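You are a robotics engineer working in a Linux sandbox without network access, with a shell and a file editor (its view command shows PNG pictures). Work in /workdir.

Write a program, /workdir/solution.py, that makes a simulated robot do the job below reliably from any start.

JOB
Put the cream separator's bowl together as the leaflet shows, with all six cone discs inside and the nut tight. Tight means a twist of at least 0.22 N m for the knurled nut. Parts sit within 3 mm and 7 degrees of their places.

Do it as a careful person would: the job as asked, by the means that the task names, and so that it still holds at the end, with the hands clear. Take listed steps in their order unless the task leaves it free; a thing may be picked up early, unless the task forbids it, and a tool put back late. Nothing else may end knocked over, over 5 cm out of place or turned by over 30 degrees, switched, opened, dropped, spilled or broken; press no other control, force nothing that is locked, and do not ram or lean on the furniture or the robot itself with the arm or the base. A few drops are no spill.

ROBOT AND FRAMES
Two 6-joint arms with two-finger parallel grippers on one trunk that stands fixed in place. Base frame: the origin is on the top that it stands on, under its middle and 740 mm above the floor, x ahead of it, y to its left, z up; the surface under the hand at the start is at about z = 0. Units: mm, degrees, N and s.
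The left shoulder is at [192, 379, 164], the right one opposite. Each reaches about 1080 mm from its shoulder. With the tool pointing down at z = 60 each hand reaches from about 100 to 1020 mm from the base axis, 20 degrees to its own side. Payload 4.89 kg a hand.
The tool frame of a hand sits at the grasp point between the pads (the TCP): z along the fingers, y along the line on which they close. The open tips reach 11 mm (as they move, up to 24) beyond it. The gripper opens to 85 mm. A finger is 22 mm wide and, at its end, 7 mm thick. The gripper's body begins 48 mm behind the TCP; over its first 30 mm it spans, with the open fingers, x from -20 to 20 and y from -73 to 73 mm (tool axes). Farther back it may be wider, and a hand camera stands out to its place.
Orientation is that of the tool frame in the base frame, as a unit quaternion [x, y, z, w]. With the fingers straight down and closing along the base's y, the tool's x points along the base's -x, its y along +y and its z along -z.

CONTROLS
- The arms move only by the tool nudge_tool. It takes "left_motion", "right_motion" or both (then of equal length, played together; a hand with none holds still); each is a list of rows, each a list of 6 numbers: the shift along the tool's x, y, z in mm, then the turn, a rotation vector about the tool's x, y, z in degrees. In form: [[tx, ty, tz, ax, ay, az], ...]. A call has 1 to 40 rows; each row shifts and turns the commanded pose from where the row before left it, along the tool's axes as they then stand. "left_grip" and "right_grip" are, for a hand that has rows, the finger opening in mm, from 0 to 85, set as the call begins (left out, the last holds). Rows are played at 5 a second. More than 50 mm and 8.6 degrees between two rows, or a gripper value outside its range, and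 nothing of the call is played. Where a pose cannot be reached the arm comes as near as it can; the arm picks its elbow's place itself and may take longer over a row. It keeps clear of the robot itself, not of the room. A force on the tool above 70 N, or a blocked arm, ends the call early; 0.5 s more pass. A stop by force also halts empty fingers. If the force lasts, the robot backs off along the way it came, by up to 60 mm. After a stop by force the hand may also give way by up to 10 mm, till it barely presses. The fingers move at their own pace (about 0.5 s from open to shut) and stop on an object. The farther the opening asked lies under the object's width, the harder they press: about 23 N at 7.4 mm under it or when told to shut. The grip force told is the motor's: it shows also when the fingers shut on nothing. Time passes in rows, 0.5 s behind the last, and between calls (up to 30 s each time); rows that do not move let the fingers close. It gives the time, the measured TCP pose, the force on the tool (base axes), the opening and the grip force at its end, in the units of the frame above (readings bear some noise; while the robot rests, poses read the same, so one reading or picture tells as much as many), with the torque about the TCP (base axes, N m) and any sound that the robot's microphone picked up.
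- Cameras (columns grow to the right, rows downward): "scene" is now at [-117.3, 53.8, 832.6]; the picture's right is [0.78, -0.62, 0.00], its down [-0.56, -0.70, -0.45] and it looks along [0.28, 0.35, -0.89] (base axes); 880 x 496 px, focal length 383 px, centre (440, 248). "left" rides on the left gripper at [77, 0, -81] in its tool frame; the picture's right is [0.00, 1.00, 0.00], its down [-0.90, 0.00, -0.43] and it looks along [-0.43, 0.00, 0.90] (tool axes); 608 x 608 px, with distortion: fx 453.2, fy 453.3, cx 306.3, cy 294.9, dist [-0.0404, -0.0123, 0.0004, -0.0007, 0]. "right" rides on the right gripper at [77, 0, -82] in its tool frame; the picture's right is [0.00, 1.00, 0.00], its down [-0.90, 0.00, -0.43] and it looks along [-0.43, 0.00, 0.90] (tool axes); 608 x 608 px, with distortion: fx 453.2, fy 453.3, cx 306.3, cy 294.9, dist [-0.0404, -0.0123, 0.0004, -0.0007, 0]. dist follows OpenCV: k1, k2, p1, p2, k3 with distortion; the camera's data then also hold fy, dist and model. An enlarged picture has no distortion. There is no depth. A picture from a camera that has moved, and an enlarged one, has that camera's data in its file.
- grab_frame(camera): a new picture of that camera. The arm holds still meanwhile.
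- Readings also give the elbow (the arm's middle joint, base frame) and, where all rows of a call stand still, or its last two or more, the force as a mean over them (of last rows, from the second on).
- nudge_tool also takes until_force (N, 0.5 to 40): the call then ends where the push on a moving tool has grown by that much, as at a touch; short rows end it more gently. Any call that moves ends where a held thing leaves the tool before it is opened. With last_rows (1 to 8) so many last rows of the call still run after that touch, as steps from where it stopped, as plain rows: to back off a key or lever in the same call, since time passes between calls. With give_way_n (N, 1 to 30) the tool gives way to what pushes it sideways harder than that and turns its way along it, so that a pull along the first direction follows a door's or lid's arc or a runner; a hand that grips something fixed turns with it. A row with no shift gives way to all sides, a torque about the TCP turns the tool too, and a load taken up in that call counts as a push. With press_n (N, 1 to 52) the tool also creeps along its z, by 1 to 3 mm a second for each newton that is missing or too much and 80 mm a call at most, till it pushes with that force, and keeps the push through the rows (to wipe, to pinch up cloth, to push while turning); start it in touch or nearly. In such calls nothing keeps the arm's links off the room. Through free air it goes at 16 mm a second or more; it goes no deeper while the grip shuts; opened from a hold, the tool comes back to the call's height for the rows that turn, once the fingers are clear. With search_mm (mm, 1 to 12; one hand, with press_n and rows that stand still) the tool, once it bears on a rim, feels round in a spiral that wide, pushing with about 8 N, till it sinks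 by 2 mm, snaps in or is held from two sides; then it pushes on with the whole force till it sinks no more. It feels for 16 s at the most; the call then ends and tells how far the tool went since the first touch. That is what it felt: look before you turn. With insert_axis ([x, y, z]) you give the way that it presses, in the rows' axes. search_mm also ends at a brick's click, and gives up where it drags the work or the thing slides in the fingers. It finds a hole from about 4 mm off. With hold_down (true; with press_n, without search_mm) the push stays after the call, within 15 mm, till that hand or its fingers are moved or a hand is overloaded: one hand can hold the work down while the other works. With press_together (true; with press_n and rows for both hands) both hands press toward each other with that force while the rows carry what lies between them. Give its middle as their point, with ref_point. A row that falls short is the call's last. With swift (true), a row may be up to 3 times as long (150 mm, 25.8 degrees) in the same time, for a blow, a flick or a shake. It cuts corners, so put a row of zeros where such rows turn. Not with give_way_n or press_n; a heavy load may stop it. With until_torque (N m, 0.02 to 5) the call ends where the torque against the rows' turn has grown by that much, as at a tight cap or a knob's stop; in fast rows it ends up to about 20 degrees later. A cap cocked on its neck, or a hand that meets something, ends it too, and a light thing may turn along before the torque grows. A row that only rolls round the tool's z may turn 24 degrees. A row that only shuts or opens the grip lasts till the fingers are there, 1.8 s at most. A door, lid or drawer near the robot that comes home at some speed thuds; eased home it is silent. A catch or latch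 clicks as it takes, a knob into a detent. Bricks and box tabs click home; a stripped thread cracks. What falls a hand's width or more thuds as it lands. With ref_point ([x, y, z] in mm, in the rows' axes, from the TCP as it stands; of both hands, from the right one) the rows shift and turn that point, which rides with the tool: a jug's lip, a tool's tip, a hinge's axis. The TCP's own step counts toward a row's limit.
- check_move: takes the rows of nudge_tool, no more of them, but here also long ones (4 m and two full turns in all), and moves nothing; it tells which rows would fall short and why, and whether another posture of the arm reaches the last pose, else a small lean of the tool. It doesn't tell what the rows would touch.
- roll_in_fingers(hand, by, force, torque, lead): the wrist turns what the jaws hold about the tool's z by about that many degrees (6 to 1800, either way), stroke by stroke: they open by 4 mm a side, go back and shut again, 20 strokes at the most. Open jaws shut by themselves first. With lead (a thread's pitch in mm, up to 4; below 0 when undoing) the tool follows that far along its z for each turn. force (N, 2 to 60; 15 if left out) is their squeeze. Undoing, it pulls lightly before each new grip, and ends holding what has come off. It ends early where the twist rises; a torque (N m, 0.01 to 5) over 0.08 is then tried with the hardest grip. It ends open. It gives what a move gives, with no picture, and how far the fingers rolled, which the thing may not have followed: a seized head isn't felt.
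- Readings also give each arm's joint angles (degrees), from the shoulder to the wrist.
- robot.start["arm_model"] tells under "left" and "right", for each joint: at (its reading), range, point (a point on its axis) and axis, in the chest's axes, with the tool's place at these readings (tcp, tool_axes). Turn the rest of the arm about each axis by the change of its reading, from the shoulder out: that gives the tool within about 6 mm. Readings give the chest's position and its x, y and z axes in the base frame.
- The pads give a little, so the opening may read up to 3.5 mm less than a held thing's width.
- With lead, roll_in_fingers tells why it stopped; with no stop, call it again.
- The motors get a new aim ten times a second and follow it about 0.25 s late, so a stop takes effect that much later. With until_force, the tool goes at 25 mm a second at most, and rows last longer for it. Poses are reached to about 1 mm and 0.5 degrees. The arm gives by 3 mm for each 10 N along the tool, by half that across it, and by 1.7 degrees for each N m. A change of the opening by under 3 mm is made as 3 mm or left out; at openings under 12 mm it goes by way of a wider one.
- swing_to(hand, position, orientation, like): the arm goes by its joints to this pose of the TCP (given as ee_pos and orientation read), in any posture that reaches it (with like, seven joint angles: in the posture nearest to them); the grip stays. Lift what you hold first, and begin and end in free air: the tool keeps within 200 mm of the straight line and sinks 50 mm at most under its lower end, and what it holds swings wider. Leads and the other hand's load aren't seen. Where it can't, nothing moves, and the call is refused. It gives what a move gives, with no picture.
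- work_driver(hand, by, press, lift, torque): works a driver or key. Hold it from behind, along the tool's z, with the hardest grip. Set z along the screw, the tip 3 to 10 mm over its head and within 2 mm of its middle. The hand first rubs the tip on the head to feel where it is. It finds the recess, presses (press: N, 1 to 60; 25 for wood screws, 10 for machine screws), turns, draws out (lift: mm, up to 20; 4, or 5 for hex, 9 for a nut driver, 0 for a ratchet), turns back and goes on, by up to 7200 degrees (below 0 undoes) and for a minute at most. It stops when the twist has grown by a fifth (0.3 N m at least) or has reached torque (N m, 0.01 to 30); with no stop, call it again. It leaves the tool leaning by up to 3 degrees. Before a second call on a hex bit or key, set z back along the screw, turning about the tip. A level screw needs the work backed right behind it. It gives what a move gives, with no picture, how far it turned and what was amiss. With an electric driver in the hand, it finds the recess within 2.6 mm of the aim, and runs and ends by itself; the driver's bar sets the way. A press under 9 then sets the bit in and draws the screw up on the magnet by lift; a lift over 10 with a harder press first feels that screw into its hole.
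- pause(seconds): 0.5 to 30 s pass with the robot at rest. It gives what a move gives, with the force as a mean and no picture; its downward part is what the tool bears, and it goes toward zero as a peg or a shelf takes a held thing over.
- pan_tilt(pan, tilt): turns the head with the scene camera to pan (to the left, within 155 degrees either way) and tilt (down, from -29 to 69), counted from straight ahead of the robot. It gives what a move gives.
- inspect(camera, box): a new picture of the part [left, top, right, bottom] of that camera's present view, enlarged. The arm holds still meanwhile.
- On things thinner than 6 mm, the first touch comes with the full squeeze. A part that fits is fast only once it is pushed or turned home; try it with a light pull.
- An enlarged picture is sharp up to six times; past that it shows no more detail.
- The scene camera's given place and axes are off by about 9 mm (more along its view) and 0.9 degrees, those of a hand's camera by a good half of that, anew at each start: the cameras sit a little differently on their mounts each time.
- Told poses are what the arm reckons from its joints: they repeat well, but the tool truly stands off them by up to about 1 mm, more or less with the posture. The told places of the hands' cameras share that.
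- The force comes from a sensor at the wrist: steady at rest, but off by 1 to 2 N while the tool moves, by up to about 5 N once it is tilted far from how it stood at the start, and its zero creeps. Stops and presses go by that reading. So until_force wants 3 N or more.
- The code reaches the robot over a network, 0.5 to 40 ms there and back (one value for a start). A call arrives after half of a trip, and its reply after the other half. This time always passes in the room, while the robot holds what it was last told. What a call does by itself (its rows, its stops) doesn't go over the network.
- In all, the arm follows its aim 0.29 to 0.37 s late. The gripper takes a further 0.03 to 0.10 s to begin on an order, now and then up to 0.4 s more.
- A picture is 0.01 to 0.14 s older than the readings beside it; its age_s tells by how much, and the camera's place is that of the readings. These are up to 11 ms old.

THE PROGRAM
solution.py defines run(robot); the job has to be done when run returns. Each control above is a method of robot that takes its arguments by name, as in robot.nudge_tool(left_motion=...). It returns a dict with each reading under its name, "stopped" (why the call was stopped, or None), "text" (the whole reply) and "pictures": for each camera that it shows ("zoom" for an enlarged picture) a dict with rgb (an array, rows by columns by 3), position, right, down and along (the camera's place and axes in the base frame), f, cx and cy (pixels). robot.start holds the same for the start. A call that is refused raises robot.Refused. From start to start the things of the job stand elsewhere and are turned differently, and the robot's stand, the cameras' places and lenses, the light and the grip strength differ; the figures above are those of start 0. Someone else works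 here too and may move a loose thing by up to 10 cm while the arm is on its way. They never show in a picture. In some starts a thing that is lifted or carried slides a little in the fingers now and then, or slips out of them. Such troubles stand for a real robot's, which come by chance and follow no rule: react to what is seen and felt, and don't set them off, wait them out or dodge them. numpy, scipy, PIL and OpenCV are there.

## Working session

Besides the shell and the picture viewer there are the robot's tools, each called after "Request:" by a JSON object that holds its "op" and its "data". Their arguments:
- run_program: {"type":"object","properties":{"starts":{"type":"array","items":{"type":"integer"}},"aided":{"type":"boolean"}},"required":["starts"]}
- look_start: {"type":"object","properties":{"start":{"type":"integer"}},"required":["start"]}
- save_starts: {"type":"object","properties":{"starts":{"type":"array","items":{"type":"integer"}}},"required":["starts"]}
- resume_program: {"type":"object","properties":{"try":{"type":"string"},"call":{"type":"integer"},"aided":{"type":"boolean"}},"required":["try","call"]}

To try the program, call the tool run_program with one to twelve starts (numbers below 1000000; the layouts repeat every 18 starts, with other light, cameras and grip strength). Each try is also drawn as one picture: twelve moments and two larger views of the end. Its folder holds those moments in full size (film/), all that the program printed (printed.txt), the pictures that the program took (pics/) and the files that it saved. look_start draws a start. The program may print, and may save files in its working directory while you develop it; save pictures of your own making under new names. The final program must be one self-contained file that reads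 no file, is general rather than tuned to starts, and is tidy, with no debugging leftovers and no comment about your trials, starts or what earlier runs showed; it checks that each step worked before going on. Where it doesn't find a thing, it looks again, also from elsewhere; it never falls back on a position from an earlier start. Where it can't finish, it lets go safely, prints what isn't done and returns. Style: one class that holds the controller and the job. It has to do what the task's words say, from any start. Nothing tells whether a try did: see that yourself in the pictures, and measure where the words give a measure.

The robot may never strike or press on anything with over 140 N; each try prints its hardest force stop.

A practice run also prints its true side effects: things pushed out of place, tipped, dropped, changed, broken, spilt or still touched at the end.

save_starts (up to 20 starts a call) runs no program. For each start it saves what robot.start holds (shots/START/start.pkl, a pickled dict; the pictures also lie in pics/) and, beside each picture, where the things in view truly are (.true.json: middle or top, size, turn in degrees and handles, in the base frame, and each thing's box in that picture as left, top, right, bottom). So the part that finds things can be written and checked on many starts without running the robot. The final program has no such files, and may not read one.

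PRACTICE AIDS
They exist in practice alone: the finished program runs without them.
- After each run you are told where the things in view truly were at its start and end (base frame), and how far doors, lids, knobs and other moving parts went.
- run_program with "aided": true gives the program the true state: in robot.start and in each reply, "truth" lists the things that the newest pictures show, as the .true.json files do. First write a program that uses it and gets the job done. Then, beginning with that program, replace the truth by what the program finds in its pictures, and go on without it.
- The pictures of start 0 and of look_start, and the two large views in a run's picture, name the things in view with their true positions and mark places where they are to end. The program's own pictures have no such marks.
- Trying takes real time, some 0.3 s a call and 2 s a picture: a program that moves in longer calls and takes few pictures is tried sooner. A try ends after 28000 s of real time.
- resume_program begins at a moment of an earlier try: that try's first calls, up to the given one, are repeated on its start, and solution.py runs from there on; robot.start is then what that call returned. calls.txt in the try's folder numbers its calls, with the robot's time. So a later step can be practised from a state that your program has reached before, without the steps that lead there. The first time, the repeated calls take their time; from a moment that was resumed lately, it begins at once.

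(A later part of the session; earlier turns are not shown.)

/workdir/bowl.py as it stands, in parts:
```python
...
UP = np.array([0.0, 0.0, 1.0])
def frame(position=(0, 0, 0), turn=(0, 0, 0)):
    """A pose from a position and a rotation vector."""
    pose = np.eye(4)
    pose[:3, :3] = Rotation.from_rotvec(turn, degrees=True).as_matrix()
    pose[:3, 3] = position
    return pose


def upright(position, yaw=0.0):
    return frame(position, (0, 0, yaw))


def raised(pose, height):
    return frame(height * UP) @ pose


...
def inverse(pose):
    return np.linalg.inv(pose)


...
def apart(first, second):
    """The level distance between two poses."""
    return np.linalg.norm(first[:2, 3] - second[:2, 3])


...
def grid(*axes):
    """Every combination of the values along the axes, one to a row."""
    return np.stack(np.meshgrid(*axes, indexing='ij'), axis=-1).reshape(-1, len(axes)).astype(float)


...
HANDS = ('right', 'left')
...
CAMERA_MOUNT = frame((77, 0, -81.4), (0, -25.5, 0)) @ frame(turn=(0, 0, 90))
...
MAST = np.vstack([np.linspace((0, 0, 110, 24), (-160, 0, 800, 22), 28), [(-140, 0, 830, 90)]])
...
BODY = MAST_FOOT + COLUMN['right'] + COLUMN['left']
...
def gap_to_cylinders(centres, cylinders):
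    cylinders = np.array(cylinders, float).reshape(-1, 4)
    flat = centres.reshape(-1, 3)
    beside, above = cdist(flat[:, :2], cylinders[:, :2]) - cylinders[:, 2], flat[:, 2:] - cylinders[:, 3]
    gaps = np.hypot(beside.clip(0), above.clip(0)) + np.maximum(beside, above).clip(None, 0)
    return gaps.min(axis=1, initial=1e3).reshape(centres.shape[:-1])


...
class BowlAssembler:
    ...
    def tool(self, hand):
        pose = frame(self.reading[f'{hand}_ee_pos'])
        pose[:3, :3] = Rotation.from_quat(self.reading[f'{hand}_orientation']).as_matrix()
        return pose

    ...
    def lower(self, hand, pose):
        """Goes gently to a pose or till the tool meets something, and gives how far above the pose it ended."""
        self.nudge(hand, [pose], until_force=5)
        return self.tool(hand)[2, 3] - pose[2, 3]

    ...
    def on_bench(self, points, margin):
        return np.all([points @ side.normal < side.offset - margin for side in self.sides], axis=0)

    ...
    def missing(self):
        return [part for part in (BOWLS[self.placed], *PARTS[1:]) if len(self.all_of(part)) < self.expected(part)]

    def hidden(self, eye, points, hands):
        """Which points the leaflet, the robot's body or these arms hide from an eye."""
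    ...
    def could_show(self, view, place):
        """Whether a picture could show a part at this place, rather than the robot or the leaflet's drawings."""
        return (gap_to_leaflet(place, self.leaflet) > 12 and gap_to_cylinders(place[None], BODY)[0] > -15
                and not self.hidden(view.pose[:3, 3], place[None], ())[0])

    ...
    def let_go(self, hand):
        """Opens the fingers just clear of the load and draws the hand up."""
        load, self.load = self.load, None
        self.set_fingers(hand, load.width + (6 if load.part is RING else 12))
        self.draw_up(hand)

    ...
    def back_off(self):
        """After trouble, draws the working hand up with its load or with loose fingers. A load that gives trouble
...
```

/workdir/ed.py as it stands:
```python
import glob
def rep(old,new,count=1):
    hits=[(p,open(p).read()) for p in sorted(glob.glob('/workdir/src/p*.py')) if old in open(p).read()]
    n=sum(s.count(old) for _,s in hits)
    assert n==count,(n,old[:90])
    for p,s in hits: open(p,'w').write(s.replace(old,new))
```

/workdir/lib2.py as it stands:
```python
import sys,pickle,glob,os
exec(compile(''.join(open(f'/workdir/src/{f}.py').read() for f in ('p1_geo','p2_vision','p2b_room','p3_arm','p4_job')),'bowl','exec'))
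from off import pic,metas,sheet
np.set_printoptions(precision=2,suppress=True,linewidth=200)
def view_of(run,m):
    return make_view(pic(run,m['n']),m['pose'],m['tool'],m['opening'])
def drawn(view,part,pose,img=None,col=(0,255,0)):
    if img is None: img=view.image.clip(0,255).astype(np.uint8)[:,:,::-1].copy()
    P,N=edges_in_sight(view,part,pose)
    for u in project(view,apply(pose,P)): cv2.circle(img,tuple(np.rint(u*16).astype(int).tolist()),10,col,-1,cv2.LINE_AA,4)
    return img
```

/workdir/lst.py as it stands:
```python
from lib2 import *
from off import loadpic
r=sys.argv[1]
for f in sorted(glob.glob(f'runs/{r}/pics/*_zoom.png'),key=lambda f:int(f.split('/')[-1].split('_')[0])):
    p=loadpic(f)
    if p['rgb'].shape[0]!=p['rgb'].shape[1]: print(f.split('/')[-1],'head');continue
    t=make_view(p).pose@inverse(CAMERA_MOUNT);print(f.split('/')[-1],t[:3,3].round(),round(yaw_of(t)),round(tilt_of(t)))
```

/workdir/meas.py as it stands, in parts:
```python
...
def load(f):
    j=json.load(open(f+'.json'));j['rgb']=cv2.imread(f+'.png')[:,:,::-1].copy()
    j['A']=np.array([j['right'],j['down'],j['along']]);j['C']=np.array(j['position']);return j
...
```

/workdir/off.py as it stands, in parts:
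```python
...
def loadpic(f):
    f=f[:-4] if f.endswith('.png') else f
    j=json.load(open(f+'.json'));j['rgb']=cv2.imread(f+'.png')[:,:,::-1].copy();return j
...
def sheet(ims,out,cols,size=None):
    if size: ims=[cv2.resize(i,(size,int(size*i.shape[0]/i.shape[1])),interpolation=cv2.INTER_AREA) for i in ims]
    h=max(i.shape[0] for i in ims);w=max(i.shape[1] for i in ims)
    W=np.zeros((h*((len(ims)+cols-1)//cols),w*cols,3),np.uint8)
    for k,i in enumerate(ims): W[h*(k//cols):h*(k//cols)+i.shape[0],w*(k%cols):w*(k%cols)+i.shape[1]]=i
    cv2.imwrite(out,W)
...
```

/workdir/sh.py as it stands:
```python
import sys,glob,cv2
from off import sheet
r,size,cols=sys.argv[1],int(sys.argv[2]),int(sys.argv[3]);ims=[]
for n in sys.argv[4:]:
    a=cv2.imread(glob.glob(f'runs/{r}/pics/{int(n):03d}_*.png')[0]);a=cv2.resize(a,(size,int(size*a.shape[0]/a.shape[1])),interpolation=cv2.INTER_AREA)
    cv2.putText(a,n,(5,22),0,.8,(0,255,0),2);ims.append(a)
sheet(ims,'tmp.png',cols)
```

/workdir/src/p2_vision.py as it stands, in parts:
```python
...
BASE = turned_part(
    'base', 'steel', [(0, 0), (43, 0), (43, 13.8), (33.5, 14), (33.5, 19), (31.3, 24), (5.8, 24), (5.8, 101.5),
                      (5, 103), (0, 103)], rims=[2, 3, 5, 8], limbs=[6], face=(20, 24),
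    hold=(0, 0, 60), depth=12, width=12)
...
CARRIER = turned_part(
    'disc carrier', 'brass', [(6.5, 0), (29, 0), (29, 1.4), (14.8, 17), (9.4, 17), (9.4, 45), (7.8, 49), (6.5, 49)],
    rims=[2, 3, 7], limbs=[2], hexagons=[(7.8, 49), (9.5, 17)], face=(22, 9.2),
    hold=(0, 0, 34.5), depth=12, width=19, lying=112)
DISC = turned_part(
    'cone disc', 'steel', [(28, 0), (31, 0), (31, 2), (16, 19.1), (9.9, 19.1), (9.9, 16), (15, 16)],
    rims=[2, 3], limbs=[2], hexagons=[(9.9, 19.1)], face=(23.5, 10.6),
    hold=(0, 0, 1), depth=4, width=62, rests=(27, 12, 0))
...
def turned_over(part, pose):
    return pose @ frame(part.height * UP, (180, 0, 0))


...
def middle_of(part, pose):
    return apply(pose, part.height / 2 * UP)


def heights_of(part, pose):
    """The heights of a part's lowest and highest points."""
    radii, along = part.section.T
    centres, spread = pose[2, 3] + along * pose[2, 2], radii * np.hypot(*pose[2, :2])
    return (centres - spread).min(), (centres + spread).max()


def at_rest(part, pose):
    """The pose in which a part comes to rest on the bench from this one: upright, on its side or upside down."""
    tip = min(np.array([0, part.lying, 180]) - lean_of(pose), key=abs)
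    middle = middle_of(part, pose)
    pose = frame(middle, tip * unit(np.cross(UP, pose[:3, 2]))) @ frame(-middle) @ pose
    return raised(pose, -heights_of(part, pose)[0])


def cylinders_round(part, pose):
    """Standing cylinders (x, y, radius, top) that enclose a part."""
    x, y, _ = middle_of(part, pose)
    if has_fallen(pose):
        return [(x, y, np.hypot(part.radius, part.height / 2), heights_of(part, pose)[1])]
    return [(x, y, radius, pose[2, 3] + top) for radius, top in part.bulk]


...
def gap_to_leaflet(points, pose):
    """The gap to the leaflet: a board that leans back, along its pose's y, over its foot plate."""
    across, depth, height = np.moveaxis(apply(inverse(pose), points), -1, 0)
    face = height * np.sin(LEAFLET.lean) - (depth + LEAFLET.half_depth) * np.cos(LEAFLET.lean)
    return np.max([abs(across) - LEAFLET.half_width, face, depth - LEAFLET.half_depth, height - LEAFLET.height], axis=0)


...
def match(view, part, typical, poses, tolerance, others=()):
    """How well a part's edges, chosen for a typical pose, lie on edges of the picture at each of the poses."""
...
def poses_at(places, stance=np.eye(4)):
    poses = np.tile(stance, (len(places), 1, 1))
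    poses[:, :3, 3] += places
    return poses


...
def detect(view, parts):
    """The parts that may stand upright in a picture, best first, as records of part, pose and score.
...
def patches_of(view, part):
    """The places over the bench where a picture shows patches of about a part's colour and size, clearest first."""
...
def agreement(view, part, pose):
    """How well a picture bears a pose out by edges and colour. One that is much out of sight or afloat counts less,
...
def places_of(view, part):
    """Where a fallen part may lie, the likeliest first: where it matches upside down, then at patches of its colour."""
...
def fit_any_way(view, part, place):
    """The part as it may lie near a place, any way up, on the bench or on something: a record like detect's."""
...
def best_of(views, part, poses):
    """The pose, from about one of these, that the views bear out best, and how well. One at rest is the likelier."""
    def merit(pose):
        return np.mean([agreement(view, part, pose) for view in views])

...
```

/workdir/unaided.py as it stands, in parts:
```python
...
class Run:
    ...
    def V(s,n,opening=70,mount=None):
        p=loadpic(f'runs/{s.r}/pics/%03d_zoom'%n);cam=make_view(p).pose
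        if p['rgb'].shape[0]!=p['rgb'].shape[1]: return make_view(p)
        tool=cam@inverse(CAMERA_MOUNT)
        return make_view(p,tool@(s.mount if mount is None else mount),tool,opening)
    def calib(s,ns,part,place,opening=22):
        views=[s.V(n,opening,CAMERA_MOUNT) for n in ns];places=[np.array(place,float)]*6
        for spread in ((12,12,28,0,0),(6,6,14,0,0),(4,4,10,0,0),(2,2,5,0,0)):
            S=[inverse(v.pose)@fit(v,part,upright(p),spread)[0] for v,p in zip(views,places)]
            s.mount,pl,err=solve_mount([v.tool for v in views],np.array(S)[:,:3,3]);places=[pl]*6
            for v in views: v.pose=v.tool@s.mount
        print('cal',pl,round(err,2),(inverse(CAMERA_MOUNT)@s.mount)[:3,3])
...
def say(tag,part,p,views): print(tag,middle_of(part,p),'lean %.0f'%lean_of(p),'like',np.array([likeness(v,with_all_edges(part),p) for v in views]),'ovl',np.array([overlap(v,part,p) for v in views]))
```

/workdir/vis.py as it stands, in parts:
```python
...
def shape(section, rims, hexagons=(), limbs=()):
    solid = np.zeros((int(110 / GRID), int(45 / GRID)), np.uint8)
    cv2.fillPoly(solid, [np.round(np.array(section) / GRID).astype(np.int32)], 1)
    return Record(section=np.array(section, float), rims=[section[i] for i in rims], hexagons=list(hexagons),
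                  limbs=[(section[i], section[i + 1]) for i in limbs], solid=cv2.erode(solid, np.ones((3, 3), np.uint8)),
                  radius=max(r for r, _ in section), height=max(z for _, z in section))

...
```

```bash
cd /workdir && cat > /tmp/e2.py <<'EOF'
import sys;sys.path.insert(0,'/workdir')
from ed import rep
rep('''    matches = [middle_of(part, pose) for pose in poses if agreement(view, part, pose) > LIKELY]
    return matches + [place for place in patches_of(view, part) if cdist([place], matches or [[1e4, 0, 0]]).min() > 20]
''','''    matches = [middle_of(part, pose) for pose in poses if agreement(view, part, pose) > LIKELY]
    return matches + [place for place in patches_of(view, part)
                      if all(np.linalg.norm(place - other) > 20 for other in matches)]
''')
rep('''    resting = at_rest(part, free)
    for spread, tolerance in ((8.0, 1.2), (1.5, 0.5)):
        trials = poses_at(grid(*[np.linspace(-spread, spread, 13)] * 2, [0]), resting)
        resting = trials[sum(match(view, shape, resting, trials, tolerance) for view in views).argmax()]
    return max((free, merit(free)), (resting, merit(resting) + 0.06), key=lambda result: result[1])
''','''    results = [(free, merit(free))]
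    for resting in (at_rest(part, free), at_rest(part, turned_over(part, free))):
        for spread, tolerance in ((8.0, 1.2), (1.5, 0.5)):
            trials = poses_at(grid(*[np.linspace(-spread, spread, 13)] * 2, [0]), resting)
            resting = trials[sum(match(view, shape, resting, trials, tolerance) for view in views).argmax()]
        results.append((resting, merit(resting) + 0.06))
    return max(results, key=lambda result: result[1])
''')
rep('''SURE = 0.62                   # the score from which a match counts as a part
LIKELY = 0.55                 # the same for a part that may lie any way up
''','')
rep('''# -------------------------------------------------------------------------------------------------------- vision

def make_view''','''# -------------------------------------------------------------------------------------------------------- vision

SURE = 0.62     # the score from which a match counts as a part
LIKELY = 0.55   # the same for a part that may lie any way up


def make_view''')
rep('''        self.mirages = []       # things that were seen from afar and then not from near by
''','''        self.dropped = {}       # by a part's name, where it slipped out of the fingers
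        self.mirages = []       # things that were seen from afar and then not from near by
''')
rep('''        self.touched = set()    # the names of the parts that the fingers have been at in the present step
''','''        self.touched = set()    # the names of the parts that the fingers may have upset
''')
rep('''            part, self.lost_at, self.load = self.load.part, self.tool(self.hand) @ self.load.pose, None
''','''            part, self.lost_at, self.load = self.load.part, self.tool(self.hand) @ self.load.pose, None
            self.dropped[part.name] = self.lost_at
''')
rep('''self.troubles, self.touched = 0, set()''','''self.troubles, self.touched = 0, set(self.dropped)''')
rep('''        """Which points the leaflet, the robot's body or these arms hide from an eye."""''',
    '''        """Which points the leaflet, the robot's body or these arms hide from an eye. What carries it doesn't count."""''')
rep('''            body = np.vstack([MAST[:-4], columns, np.c_[centres, radii]])
''','''            body = np.vstack([MAST, columns, np.c_[centres, radii]])
            body = body[np.linalg.norm(body[:, :3] - eye, axis=1) > 170]
''')
rep('''    def could_show(self, view, place):
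        """Whether a picture could show a part at this place, rather than the robot or the leaflet's drawings."""
        return (gap_to_leaflet(place, self.leaflet) > 12 and gap_to_cylinders(place[None], BODY)[0] > -15
                and not self.hidden(view.pose[:3, 3], place[None], ())[0])
''','''    def could_show(self, view, place, hands=()):
        """Whether a picture could show a part at this place, rather than the robot or the leaflet's drawings."""
        return (gap_to_leaflet(place, self.leaflet) > 12 and gap_to_cylinders(place[None], BODY)[0] > -15
                and not self.hidden(view.pose[:3, 3], place[None], hands)[0])
''')
rep('''            places = [place for place in patches_of(view, part) if self.on_bench(place, -20)
                      and self.could_show(view, place) and all(apart(frame(place), pose) > 30 for pose in alike)]
''','''            places = [place for place in places_of(view, part) if self.on_bench(place, -20)
                      and self.could_show(view, place, HANDS) and all(apart(frame(place), pose) > 30 for pose in alike)]
''')
rep('''            places = [thing.pose[:3, 3] for thing in self.things] or [(250, 0, 0)]
            middle = np.mean(places, axis=0) if self.lost_at is None else self.lost_at[:3, 3] * [1, 1, 0]
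            likely = np.exp(-np.linalg.norm(cells - middle, axis=1) / (220 if self.lost_at is None else 60))
            for thing in self.things:
                likely *= gap_to_cylinders(cells - 25 * UP, cylinders_round(thing.part, thing.pose)) > 8
''','''            likely = self.likelihood(cells, sum(looks.values()))
''')
rep('''    def best_tile(self, cells, weights):''','''    def likelihood(self, cells, looks):
        """How likely each place is to hold what is missing: near where it was lost, and less so the more looks have
        failed, or else among the other parts."""
        clues = [self.lost_at, *(self.dropped.get(part.name) for part in self.missing())]
        places, spread = [clue[:3, 3] for clue in clues if clue is not None], 60 + 10 * looks
        if not places:
            places, spread = [np.mean([thing.pose[:3, 3] for thing in self.things] or [(250, 0, 0)], axis=0)], 220
        likely = np.exp(-cdist(cells[:, :2], np.array(places)[:, :2]).min(axis=1) / spread)
        for thing in self.things:
            likely *= gap_to_cylinders(cells - 25 * UP, cylinders_round(thing.part, thing.pose)) > 8
        return likely

    def best_tile(self, cells, weights):''')
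rep('''            patches = [place for place in patches_of(views[-1], part) if np.linalg.norm(place - middle) < 55]
            poses += [thing.pose] + [fit_any_way(views[-1], part, place).pose for place in (middle, *patches[:1])]
''','''            places = [place for place in places_of(views[-1], part) if np.linalg.norm(place - middle) < 55]
            poses += [thing.pose] + [fit_any_way(views[-1], part, place).pose for place in (middle, *places[:2])]
''')
rep('''        with suppress(RuntimeError, ValueError):
            if self.load:
                height = heights_of(self.load.part, self.aim[self.hand] @ self.load.pose)[0]
                self.lower(self.hand, raised(self.aim[self.hand], -height))
                self.let_go(self.hand)
''','''        with suppress(RuntimeError, ValueError):
            if self.load:
                height = heights_of(self.load.part, self.aim[self.hand] @ self.load.pose)[0]
                self.lower(self.hand, raised(self.aim[self.hand], -height))
        with suppress(RuntimeError, ValueError):
            self.load = None
            self.back_off()
''')
EOF
python3 /tmp/e2.py && cat > t441.py <<'EOF'
from unaided import *
R=Run('044_start441');R.mount=pickle.load(open('/tmp/m441.pkl','rb'))
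for ns in ((359,361),(365,367),(359,365),(370,367)):
    part=DISC;pose=upright((560,290,0));views=[];poses=[pose]
    for n in ns:
        middle=middle_of(part,pose);views.append(R.V(n))
        places=[p for p in places_of(views[-1],part) if np.linalg.norm(p-middle)<55]
        poses+=[pose]+[fit_any_way(views[-1],part,p).pose for p in (middle,*places[:2])]
        pose,m=best_of(views,part,poses);say(f'{n} {m:.2f}',part,pose,views)
EOF
python3 t441.py; sed -n 1,60p runs/044_start436/calls.txt | cut -c1-200
```

```text
359 0.86 [582.38 310.09   9.55] lean 180 like [0.84] ovl [0.75]
361 0.88 [582.07 309.67   9.55] lean 180 like [0.84 0.88] ovl [0.75 0.8 ]
365 0.85 [582.06 309.98   9.55] lean 180 like [0.85] ovl [0.73]
367 0.89 [582.4  309.98   9.55] lean 180 like [0.84 0.83] ovl [0.73 0.91]
359 0.86 [582.38 310.09   9.55] lean 180 like [0.84] ovl [0.75]
365 0.85 [582.13 309.98   9.55] lean 180 like [0.84 0.85] ovl [0.75 0.73]
370 0.91 [582.6  310.24   9.55] lean 180 like [0.87] ovl [0.82]
367 0.92 [582.57 310.38   9.55] lean 180 like [0.87 0.83] ovl [0.83 0.89]
1 2.1 s pan_tilt
2 2.1 s grab_frame
3 4.1 s pan_tilt
4 4.1 s grab_frame
5 5.6 s pan_tilt
6 5.6 s grab_frame
7 7.8 s inspect
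8 9.6 s inspect
9 11.5 s inspect
10 17.9 s nudge_tool
11 17.9 s inspect
12 27.5 s pan_tilt
13 27.5 s inspect
14 34.1 s nudge_tool
15 35.2 s nudge_tool
16 36.8 s pan_tilt
17 36.8 s inspect
18 40.7 s inspect
19 44.2 s inspect
20 49.3 s pan_tilt
21 49.3 s inspect
22 55.5 s pan_tilt
23 55.5 s inspect
24 63.0 s nudge_tool
25 63.0 s inspect
26 86.3 s nudge_tool
27 89.8 s nudge_tool
28 90.8 s nudge_tool
29 95.6 s nudge_tool
30 95.6 s inspect
31 104.5 s pan_tilt
32 104.5 s inspect
33 109.7 s nudge_tool
34 109.7 s inspect
35 113.3 s nudge_tool
36 113.3 s inspect
37 116.0 s nudge_tool
38 116.0 s inspect
39 121.9 s nudge_tool
40 122.0 s inspect
41 126.3 s nudge_tool
42 126.3 s inspect
43 131.2 s nudge_tool
44 131.2 s inspect
45 136.2 s nudge_tool
46 136.2 s inspect
47 149.0 s nudge_tool
48 149.0 s inspect
49 153.6 s nudge_tool
50 157.7 s nudge_tool
51 159.0 s nudge_tool
52 161.1 s nudge_tool
53 173.0 s nudge_tool
54 173.1 s inspect
55 174.5 s nudge_tool
56 180.4 s nudge_tool
57 181.7 s nudge_tool
58 183.2 s nudge_tool
59 185.6 s nudge_tool
60 185.7 s inspect
```

```bash
cd /workdir && ls runs/044_start436/pics | head -30; ls runs/044_start436/film; python3 lst.py 044_start436 | head -24; python3 sh.py 044_start436 500 3 2 4 6 7 8 9 11 13 17 18 19 21
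```

```text
000_left.json
000_left.png
000_right.json
000_right.png
000_scene.json
000_scene.png
002_scene.json
002_scene.png
004_scene.json
004_scene.png
006_scene.json
006_scene.png
007_zoom.json
007_zoom.png
008_zoom.json
008_zoom.png
009_zoom.json
009_zoom.png
013_zoom.json
013_zoom.png
016_zoom.json
016_zoom.png
021_zoom.json
021_zoom.png
022_zoom.json
022_zoom.png
024_zoom.json
024_zoom.png
027_zoom.json
027_zoom.png
00_0s.png
01_11s.png
02_49s.png
03_96s.png
04_131s.png
05_183s.png
06_246s.png
07_308s.png
08_390s.png
09_489s.png
10_648s.png
11_787s.png
007_zoom.png head
008_zoom.png head
009_zoom.png head
013_zoom.png [311. 157. 362.] -69 0
016_zoom.png head
021_zoom.png head
022_zoom.png head
024_zoom.png head
027_zoom.png head
030_zoom.png head
033_zoom.png [225. 158. 374.] 12 0
040_zoom.png [-114.  226.  292.] -118 0
043_zoom.png head
045_zoom.png [352. 153. 190.] -148 0
048_zoom.png [408. 158. 170.] -180 0
050_zoom.png [350. 158. 260.] -180 0
053_zoom.png [350. 216. 260.] -90 0
055_zoom.png [350. 158. 170.] -90 0
058_zoom.png [293. 158. 170.] 0 0
060_zoom.png [351. 158. 260.] 0 0
063_zoom.png [142. 312. 173.] -100 0
071_zoom.png [198. -57. 199.] 110 -15
078_zoom.png [249. 115. 191.] 110 0
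081_zoom.png [248. 119. 190.] 170 0Traceback (most recent call last):
  File "/workdir/sh.py", line 5, in <module>
    a=cv2.imread(glob.glob(f'runs/{r}/pics/{int(n):03d}_*.png')[0]);a=cv2.resize(a,(size,int(size*a.shape[0]/a.shape[1])),interpolation=cv2.INTER_AREA)
                 ~~~~~~~~~~~~~~~~~~~~~~~~~~~~~~~~~~~~~~~~~~~~~~^^^
IndexError: list index out of range
```

View /workdir/tmp.png

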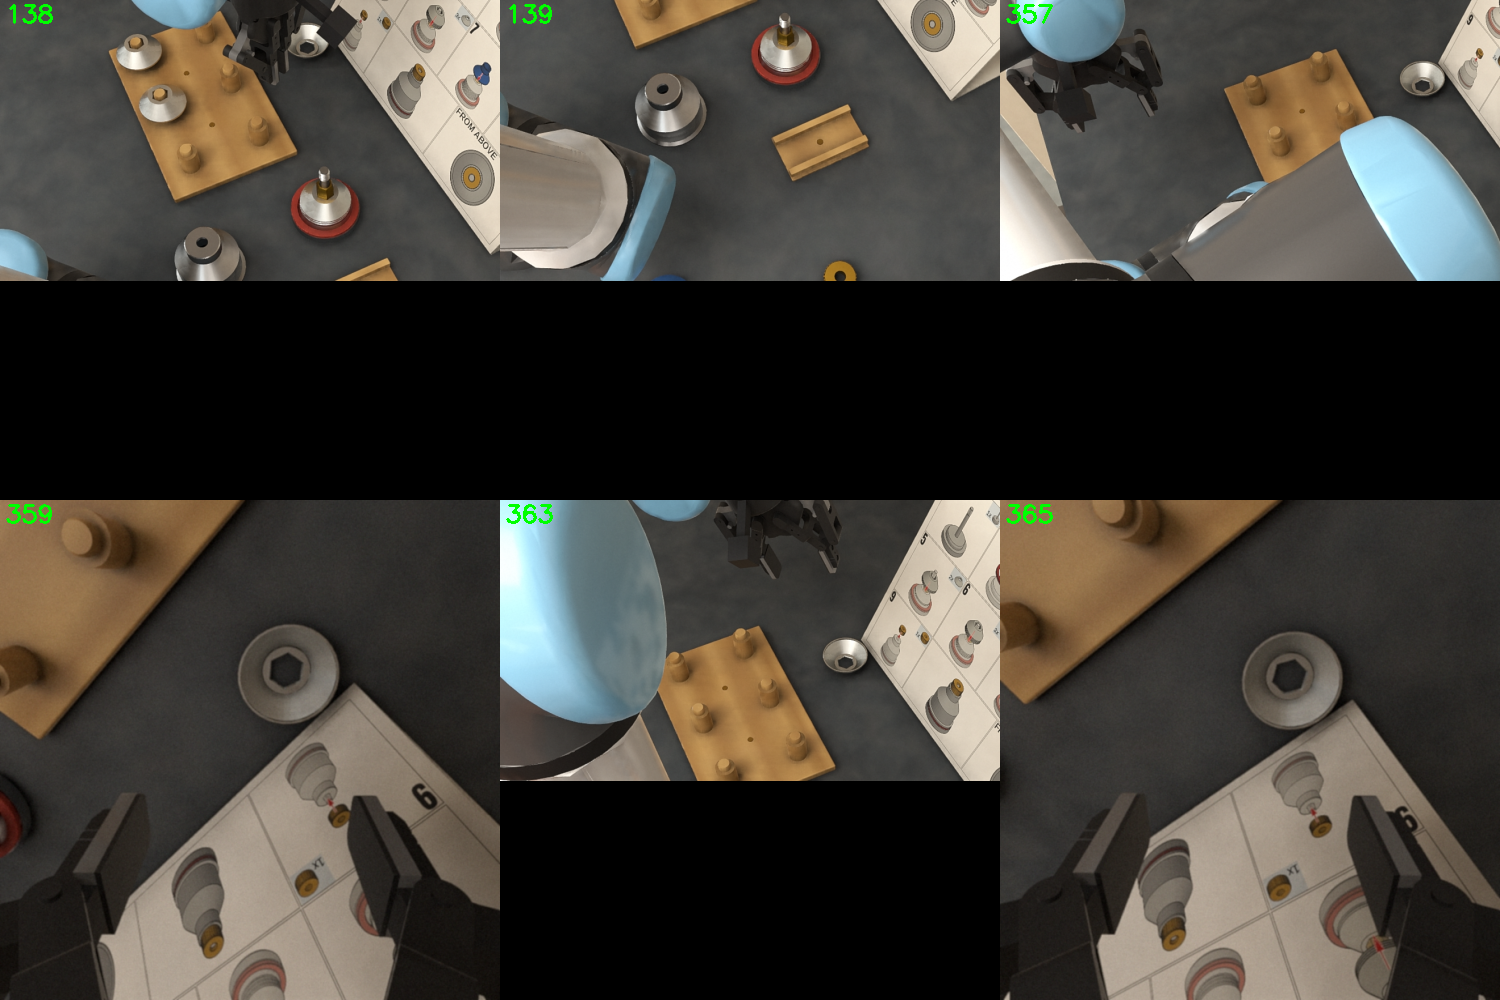

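```bash
cd /workdir && python3 sh.py 044_start436 500 3 0 2 4 6 7 8 9 13 16 21 22 24 27 30 33 40 43 45 && python3 - <<'EOF'
import cv2,numpy as np
from off import sheet
ims=[cv2.resize(cv2.imread(f'runs/044_start436/film/{n}.png'),(750,int(750*cv2.imread(f'runs/044_start436/film/{n}.png').shape[0]/cv2.imread(f'runs/044_start436/film/{n}.png').shape[1]))) for n in ('00_0s','01_11s','02_49s','03_96s')]
sheet(ims,'tmp2.png',2)
EOF
```

```text
(no output)
```

View /workdir/tmp.png

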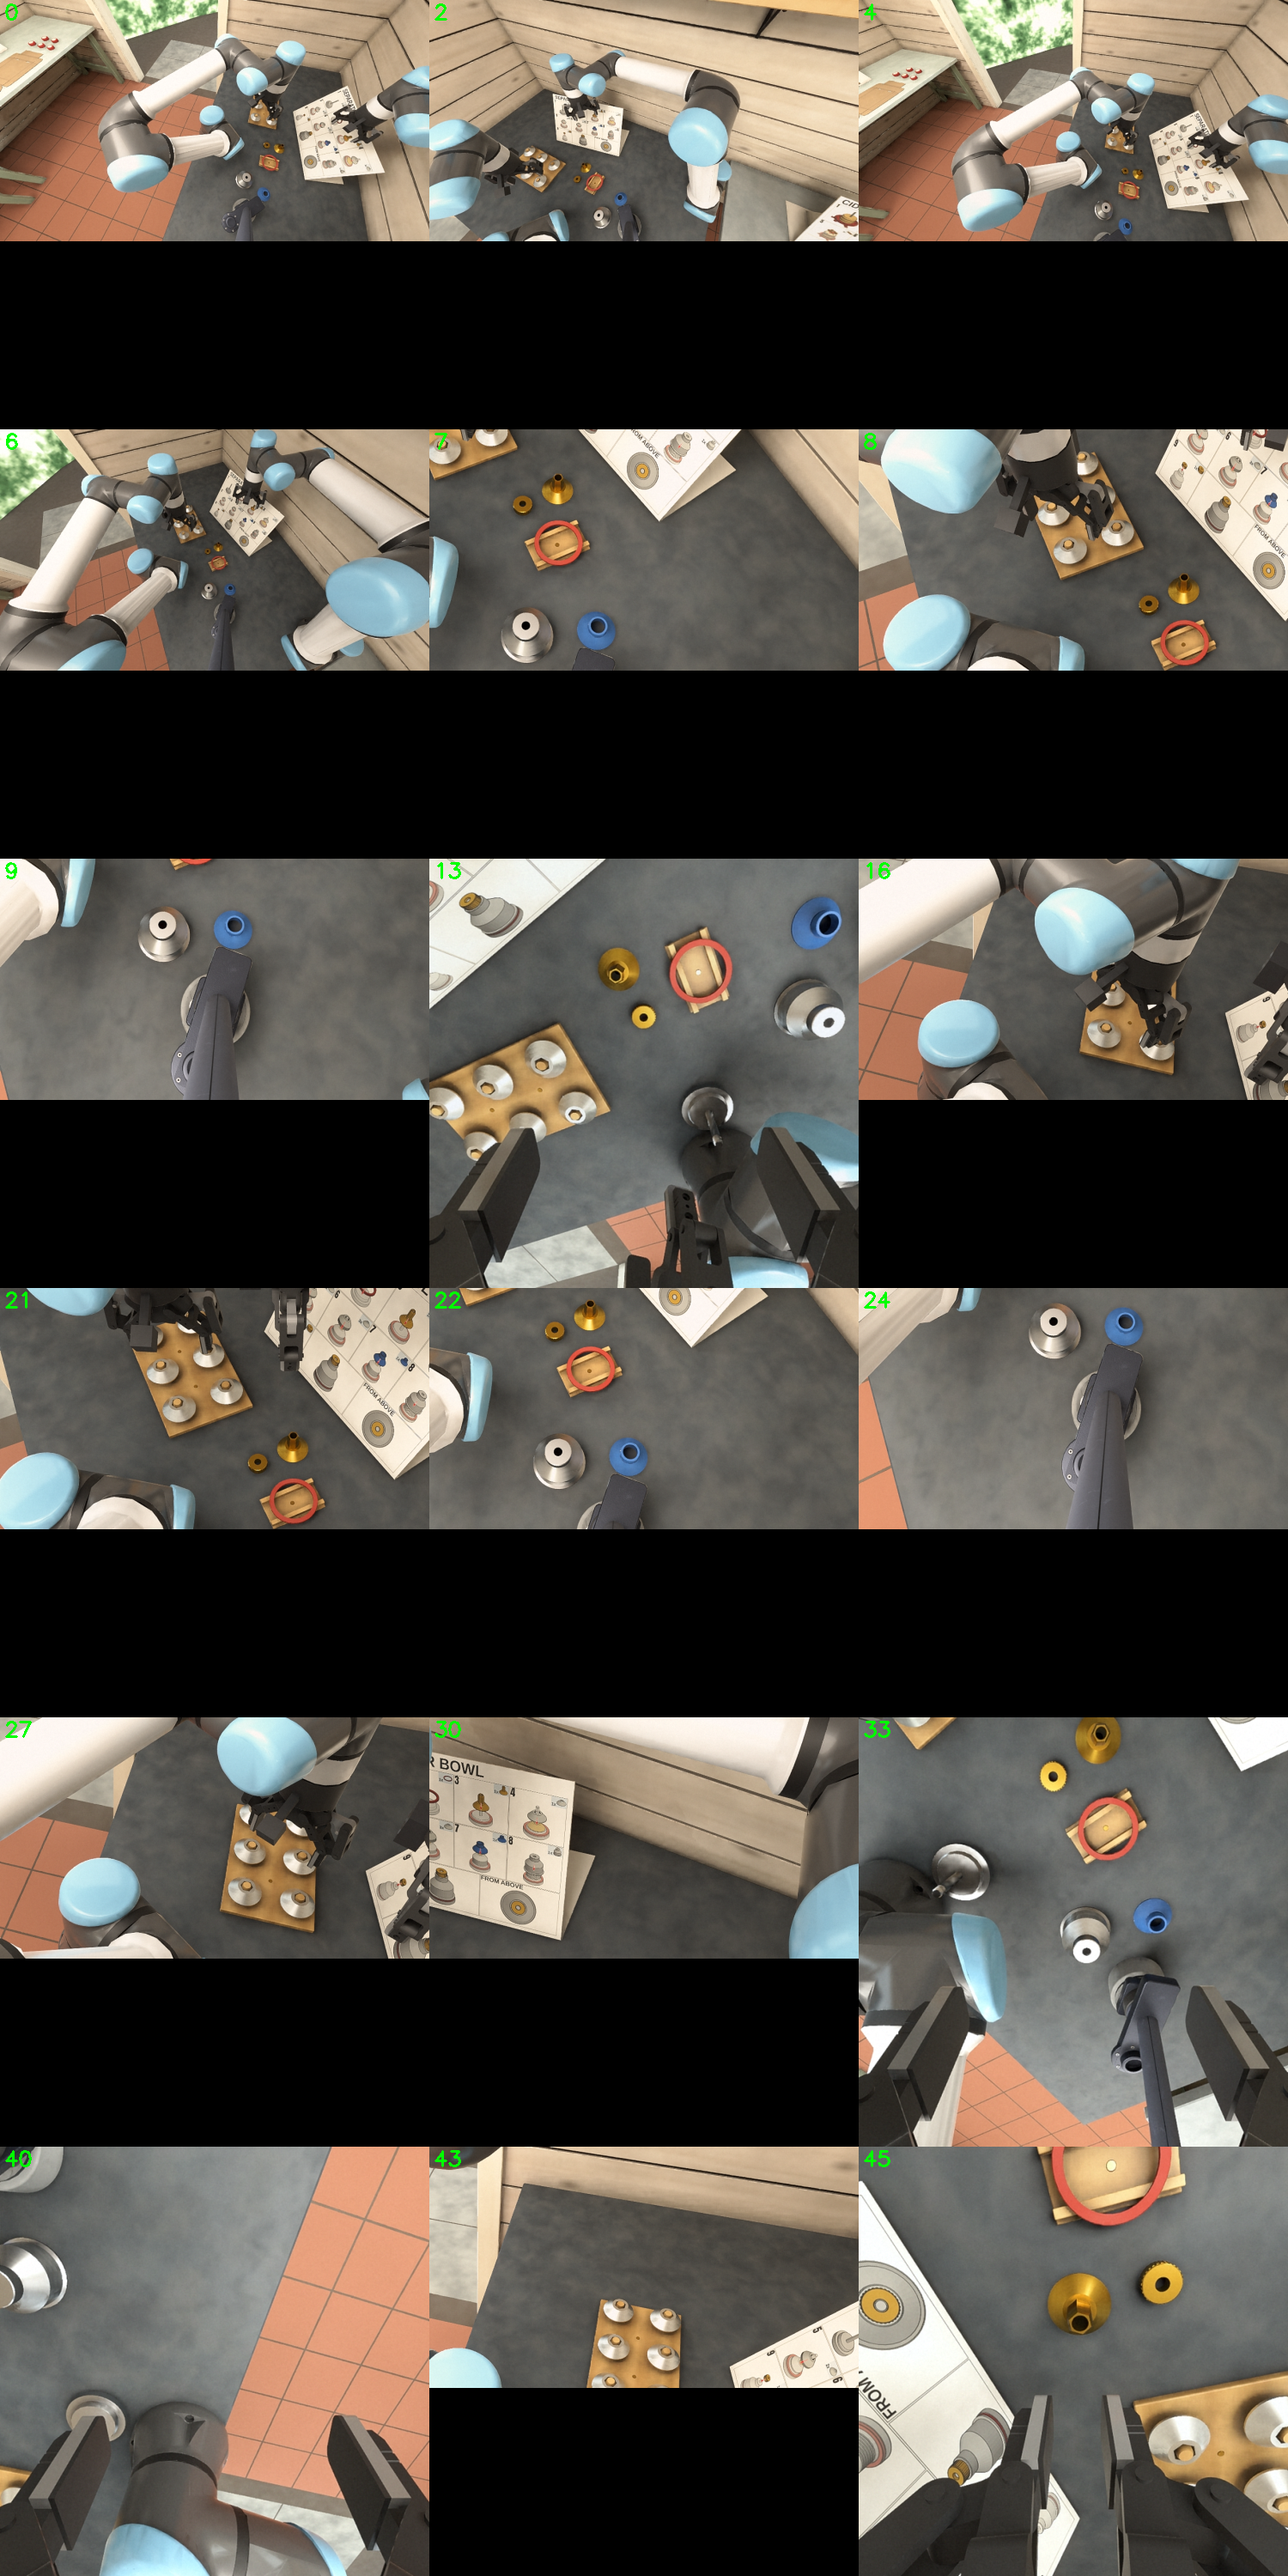

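View /workdir/tmp2.png

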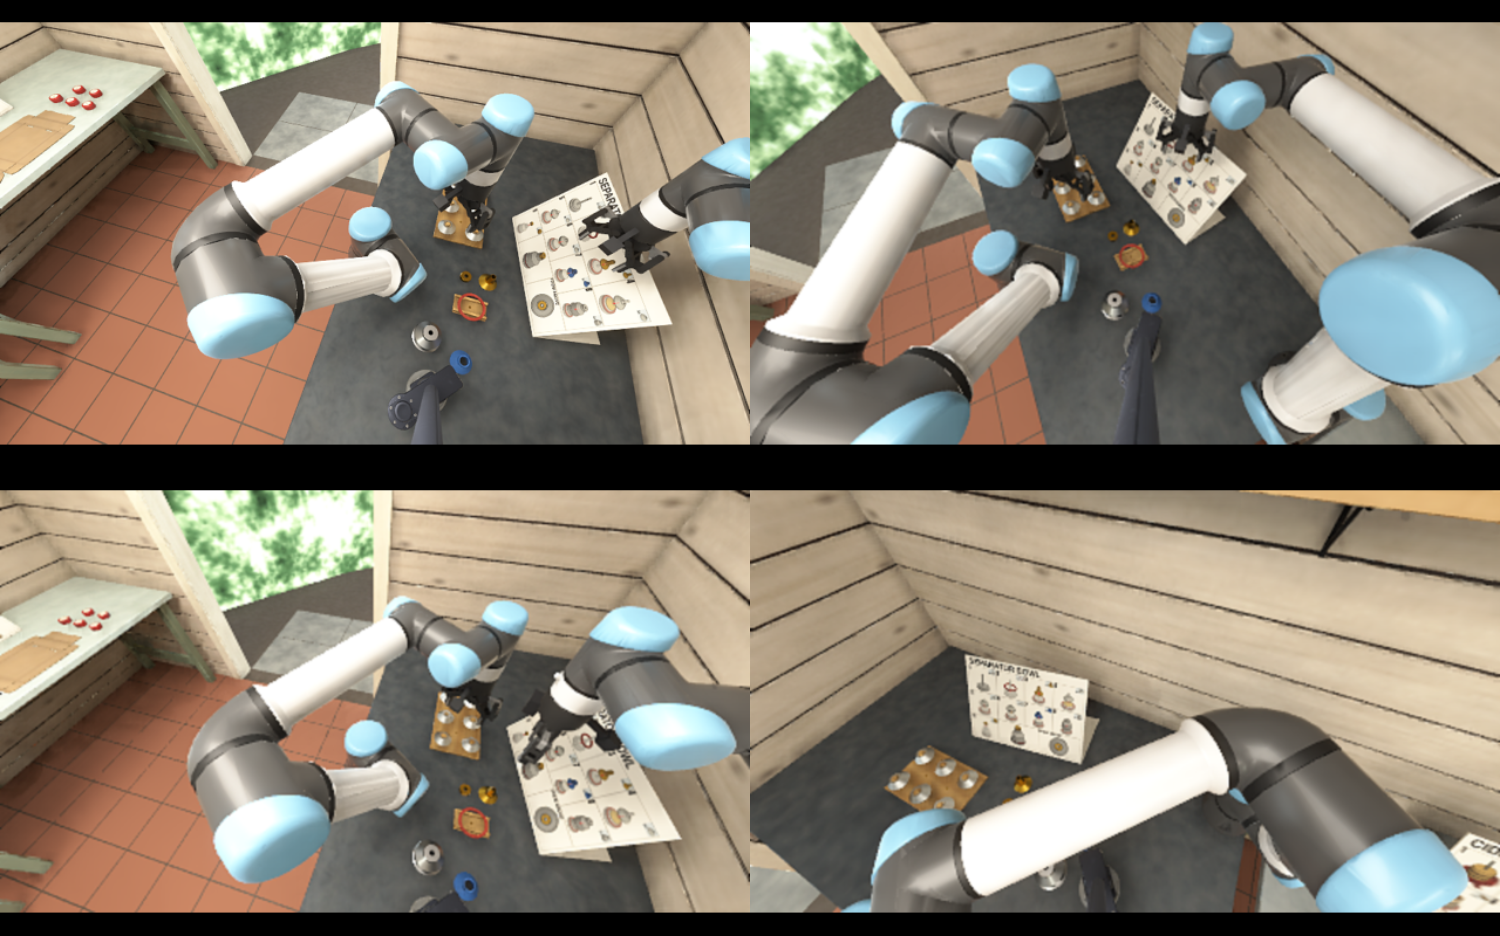

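Request:
{"op": "save_starts", "data": {"starts": [436]}}

```text
shots/436: start.pkl, pics/000_scene.true.json, pics/000_right.true.json, pics/000_left.true.json
```

```bash
cd /workdir && cat > t436.py <<'EOF'
from unaided import *
st=pickle.load(open('shots/436/start.pkl','rb'))
print(st['left_joint angles'],st['left_ee_pos'],st['right_joint angles'])
R=Run('044_start436')
for n in (13,33,40):
    p=loadpic(f'runs/044_start436/pics/%03d_zoom'%n);cam=make_view(p).pose;tool=cam@inverse(CAMERA_MOUNT)
    v=make_view(p,cam,tool,85,(0,-14,14));print(n,[(f.part.name,f.pose[:3,3].round(),round(f.score,2)) for f in detect(v,[BASE])[:3]])
R.calib((48,50,53,55,58,60),CARRIER,(350,158,0))
for n in (13,33,40,63):
    v=R.V(n,22 if n==63 else 85);print(n,[(f.part.name,f.pose[:3,3].round(),round(f.score,2)) for f in detect(v,[BASE])[:2]])
EOF
python3 t436.py; python3 - <<'EOF'
import pickle
L=pickle.load(open('/workdir/layouts.pkl','rb'));print(type(L));x=L[4]
print({k:v for k,v in x.items()} if isinstance(x,dict) else x)
EOF
```

```text
[-4.0, -46.2, 0.0, 126.6, 80.3, 90.0, -4.1] [248.4, 299.1, 281.4] [37.3, 17.7, 0.0, 78.6, 96.4, 90.0, 37.3]
13 [('base', array([412., 447.,   0.]), np.float64(0.69)), ('base', array([411., 447.,   0.]), np.float64(0.66)), ('base', array([138., 311.,  -0.]), np.float64(0.65))]
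33 [('base', array([143., 314.,   0.]), np.float64(0.7)), ('base', array([142., 314.,   0.]), np.float64(0.61)), ('base', array([144., 313.,   0.]), np.float64(0.58))]
40 [('base', array([134., 316.,   0.]), np.float64(0.8)), ('base', array([127., 312.,   0.]), np.float64(0.74))]
cal [351.99 156.84   0.  ] 0.19 [ 0.   -1.99  0.58]
13 [('base', array([414., 453.,  -0.]), np.float64(0.67)), ('base', array([140., 316.,   0.]), np.float64(0.65))]
33 [('base', array([141., 317.,   0.]), np.float64(0.7)), ('base', array([247., 117.,   0.]), np.float64(0.5))]
40 []
63 [('base', array([140., 317.,   0.]), np.float64(0.89))]
<class 'dict'>
[{'name': 'separator bowl base', 'centre': [140.0, 316.0, 52.0], 'size': [86.0, 86.0, 103.0], 'yaw': 85.0, 'tilt': 0, 'foot_top_z': [0.0, 103.0]}, {'name': 'cone disc', 'centre': [345.0, 382.0, 36.0], 'size': [60.0, 60.0, 19.0], 'yaw': -135.0, 'tilt': 0, 'foot_top_z': [27.0, 46.0]}, {'name': 'cone disc', 'centre': [413.0, 450.0, 36.0], 'size': [60.0, 60.0, 19.0], 'yaw': -124.0, 'tilt': 0, 'foot_top_z': [27.0, 46.0]}, {'name': 'cone disc', 'centre': [481.0, 518.0, 36.0], 'size': [60.0, 60.0, 19.0], 'yaw': -113.0, 'tilt': 0, 'foot_top_z': [27.0, 46.0]}, {'name': 'cone disc', 'centre': [413.0, 314.0, 36.0], 'size': [60.0, 60.0, 19.0], 'yaw': -102.0, 'tilt': 0, 'foot_top_z': [27.0, 46.0]}, {'name': 'cone disc', 'centre': [481.0, 382.0, 36.0], 'size': [60.0, 60.0, 19.0], 'yaw': -91.0, 'tilt': 0, 'foot_top_z': [27.0, 46.0]}, {'name': 'cone disc', 'centre': [549.0, 450.0, 36.0], 'size': [60.0, 60.0, 19.0], 'yaw': -80.0, 'tilt': 0, 'foot_top_z': [27.0, 46.0]}, {'name': 'disc carrier', 'centre': [352.0, 157.0, 25.0], 'size': [56.0, 56.0, 49.0], 'yaw': -45.0, 'tilt': 0, 'foot_top_z': [0.0, 49.0]}, {'name': 'top disc', 'centre': [129.0, 10.0, 17.0], 'size':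 [60.0, 60.0, 33.0], 'yaw': 152.0, 'tilt': 0, 'foot_top_z': [0.0, 33.0]}, {'name': 'sealing ring', 'centre': [247.0, 118.0, 17.0], 'size': [84.0, 84.0, 5.0], 'yaw': -133.0, 'tilt': 0, 'foot_top_z': [14.0, 19.0]}, {'name': 'bowl hood', 'centre': [81.0, 112.0, 36.0], 'size': [80.0, 80.0, 72.0], 'yaw': 111.0, 'tilt': 0, 'foot_top_z': [0.0, 72.0]}, {'name': 'knurled nut', 'centre': [297.0, 205.0, 8.0], 'size': [34.0, 34.0, 15.0], 'yaw': 75.0, 'tilt': 0, 'foot_top_z': [0.0, 15.0]}, {'name': 'leaflet', 'centre': [554.0, 81.0, 133.0], 'size': [420.0, 193.0, 265.0], 'yaw': -125.0, 'tilt': 0, 'foot_top_z': [0.0, 265.0]}]
```

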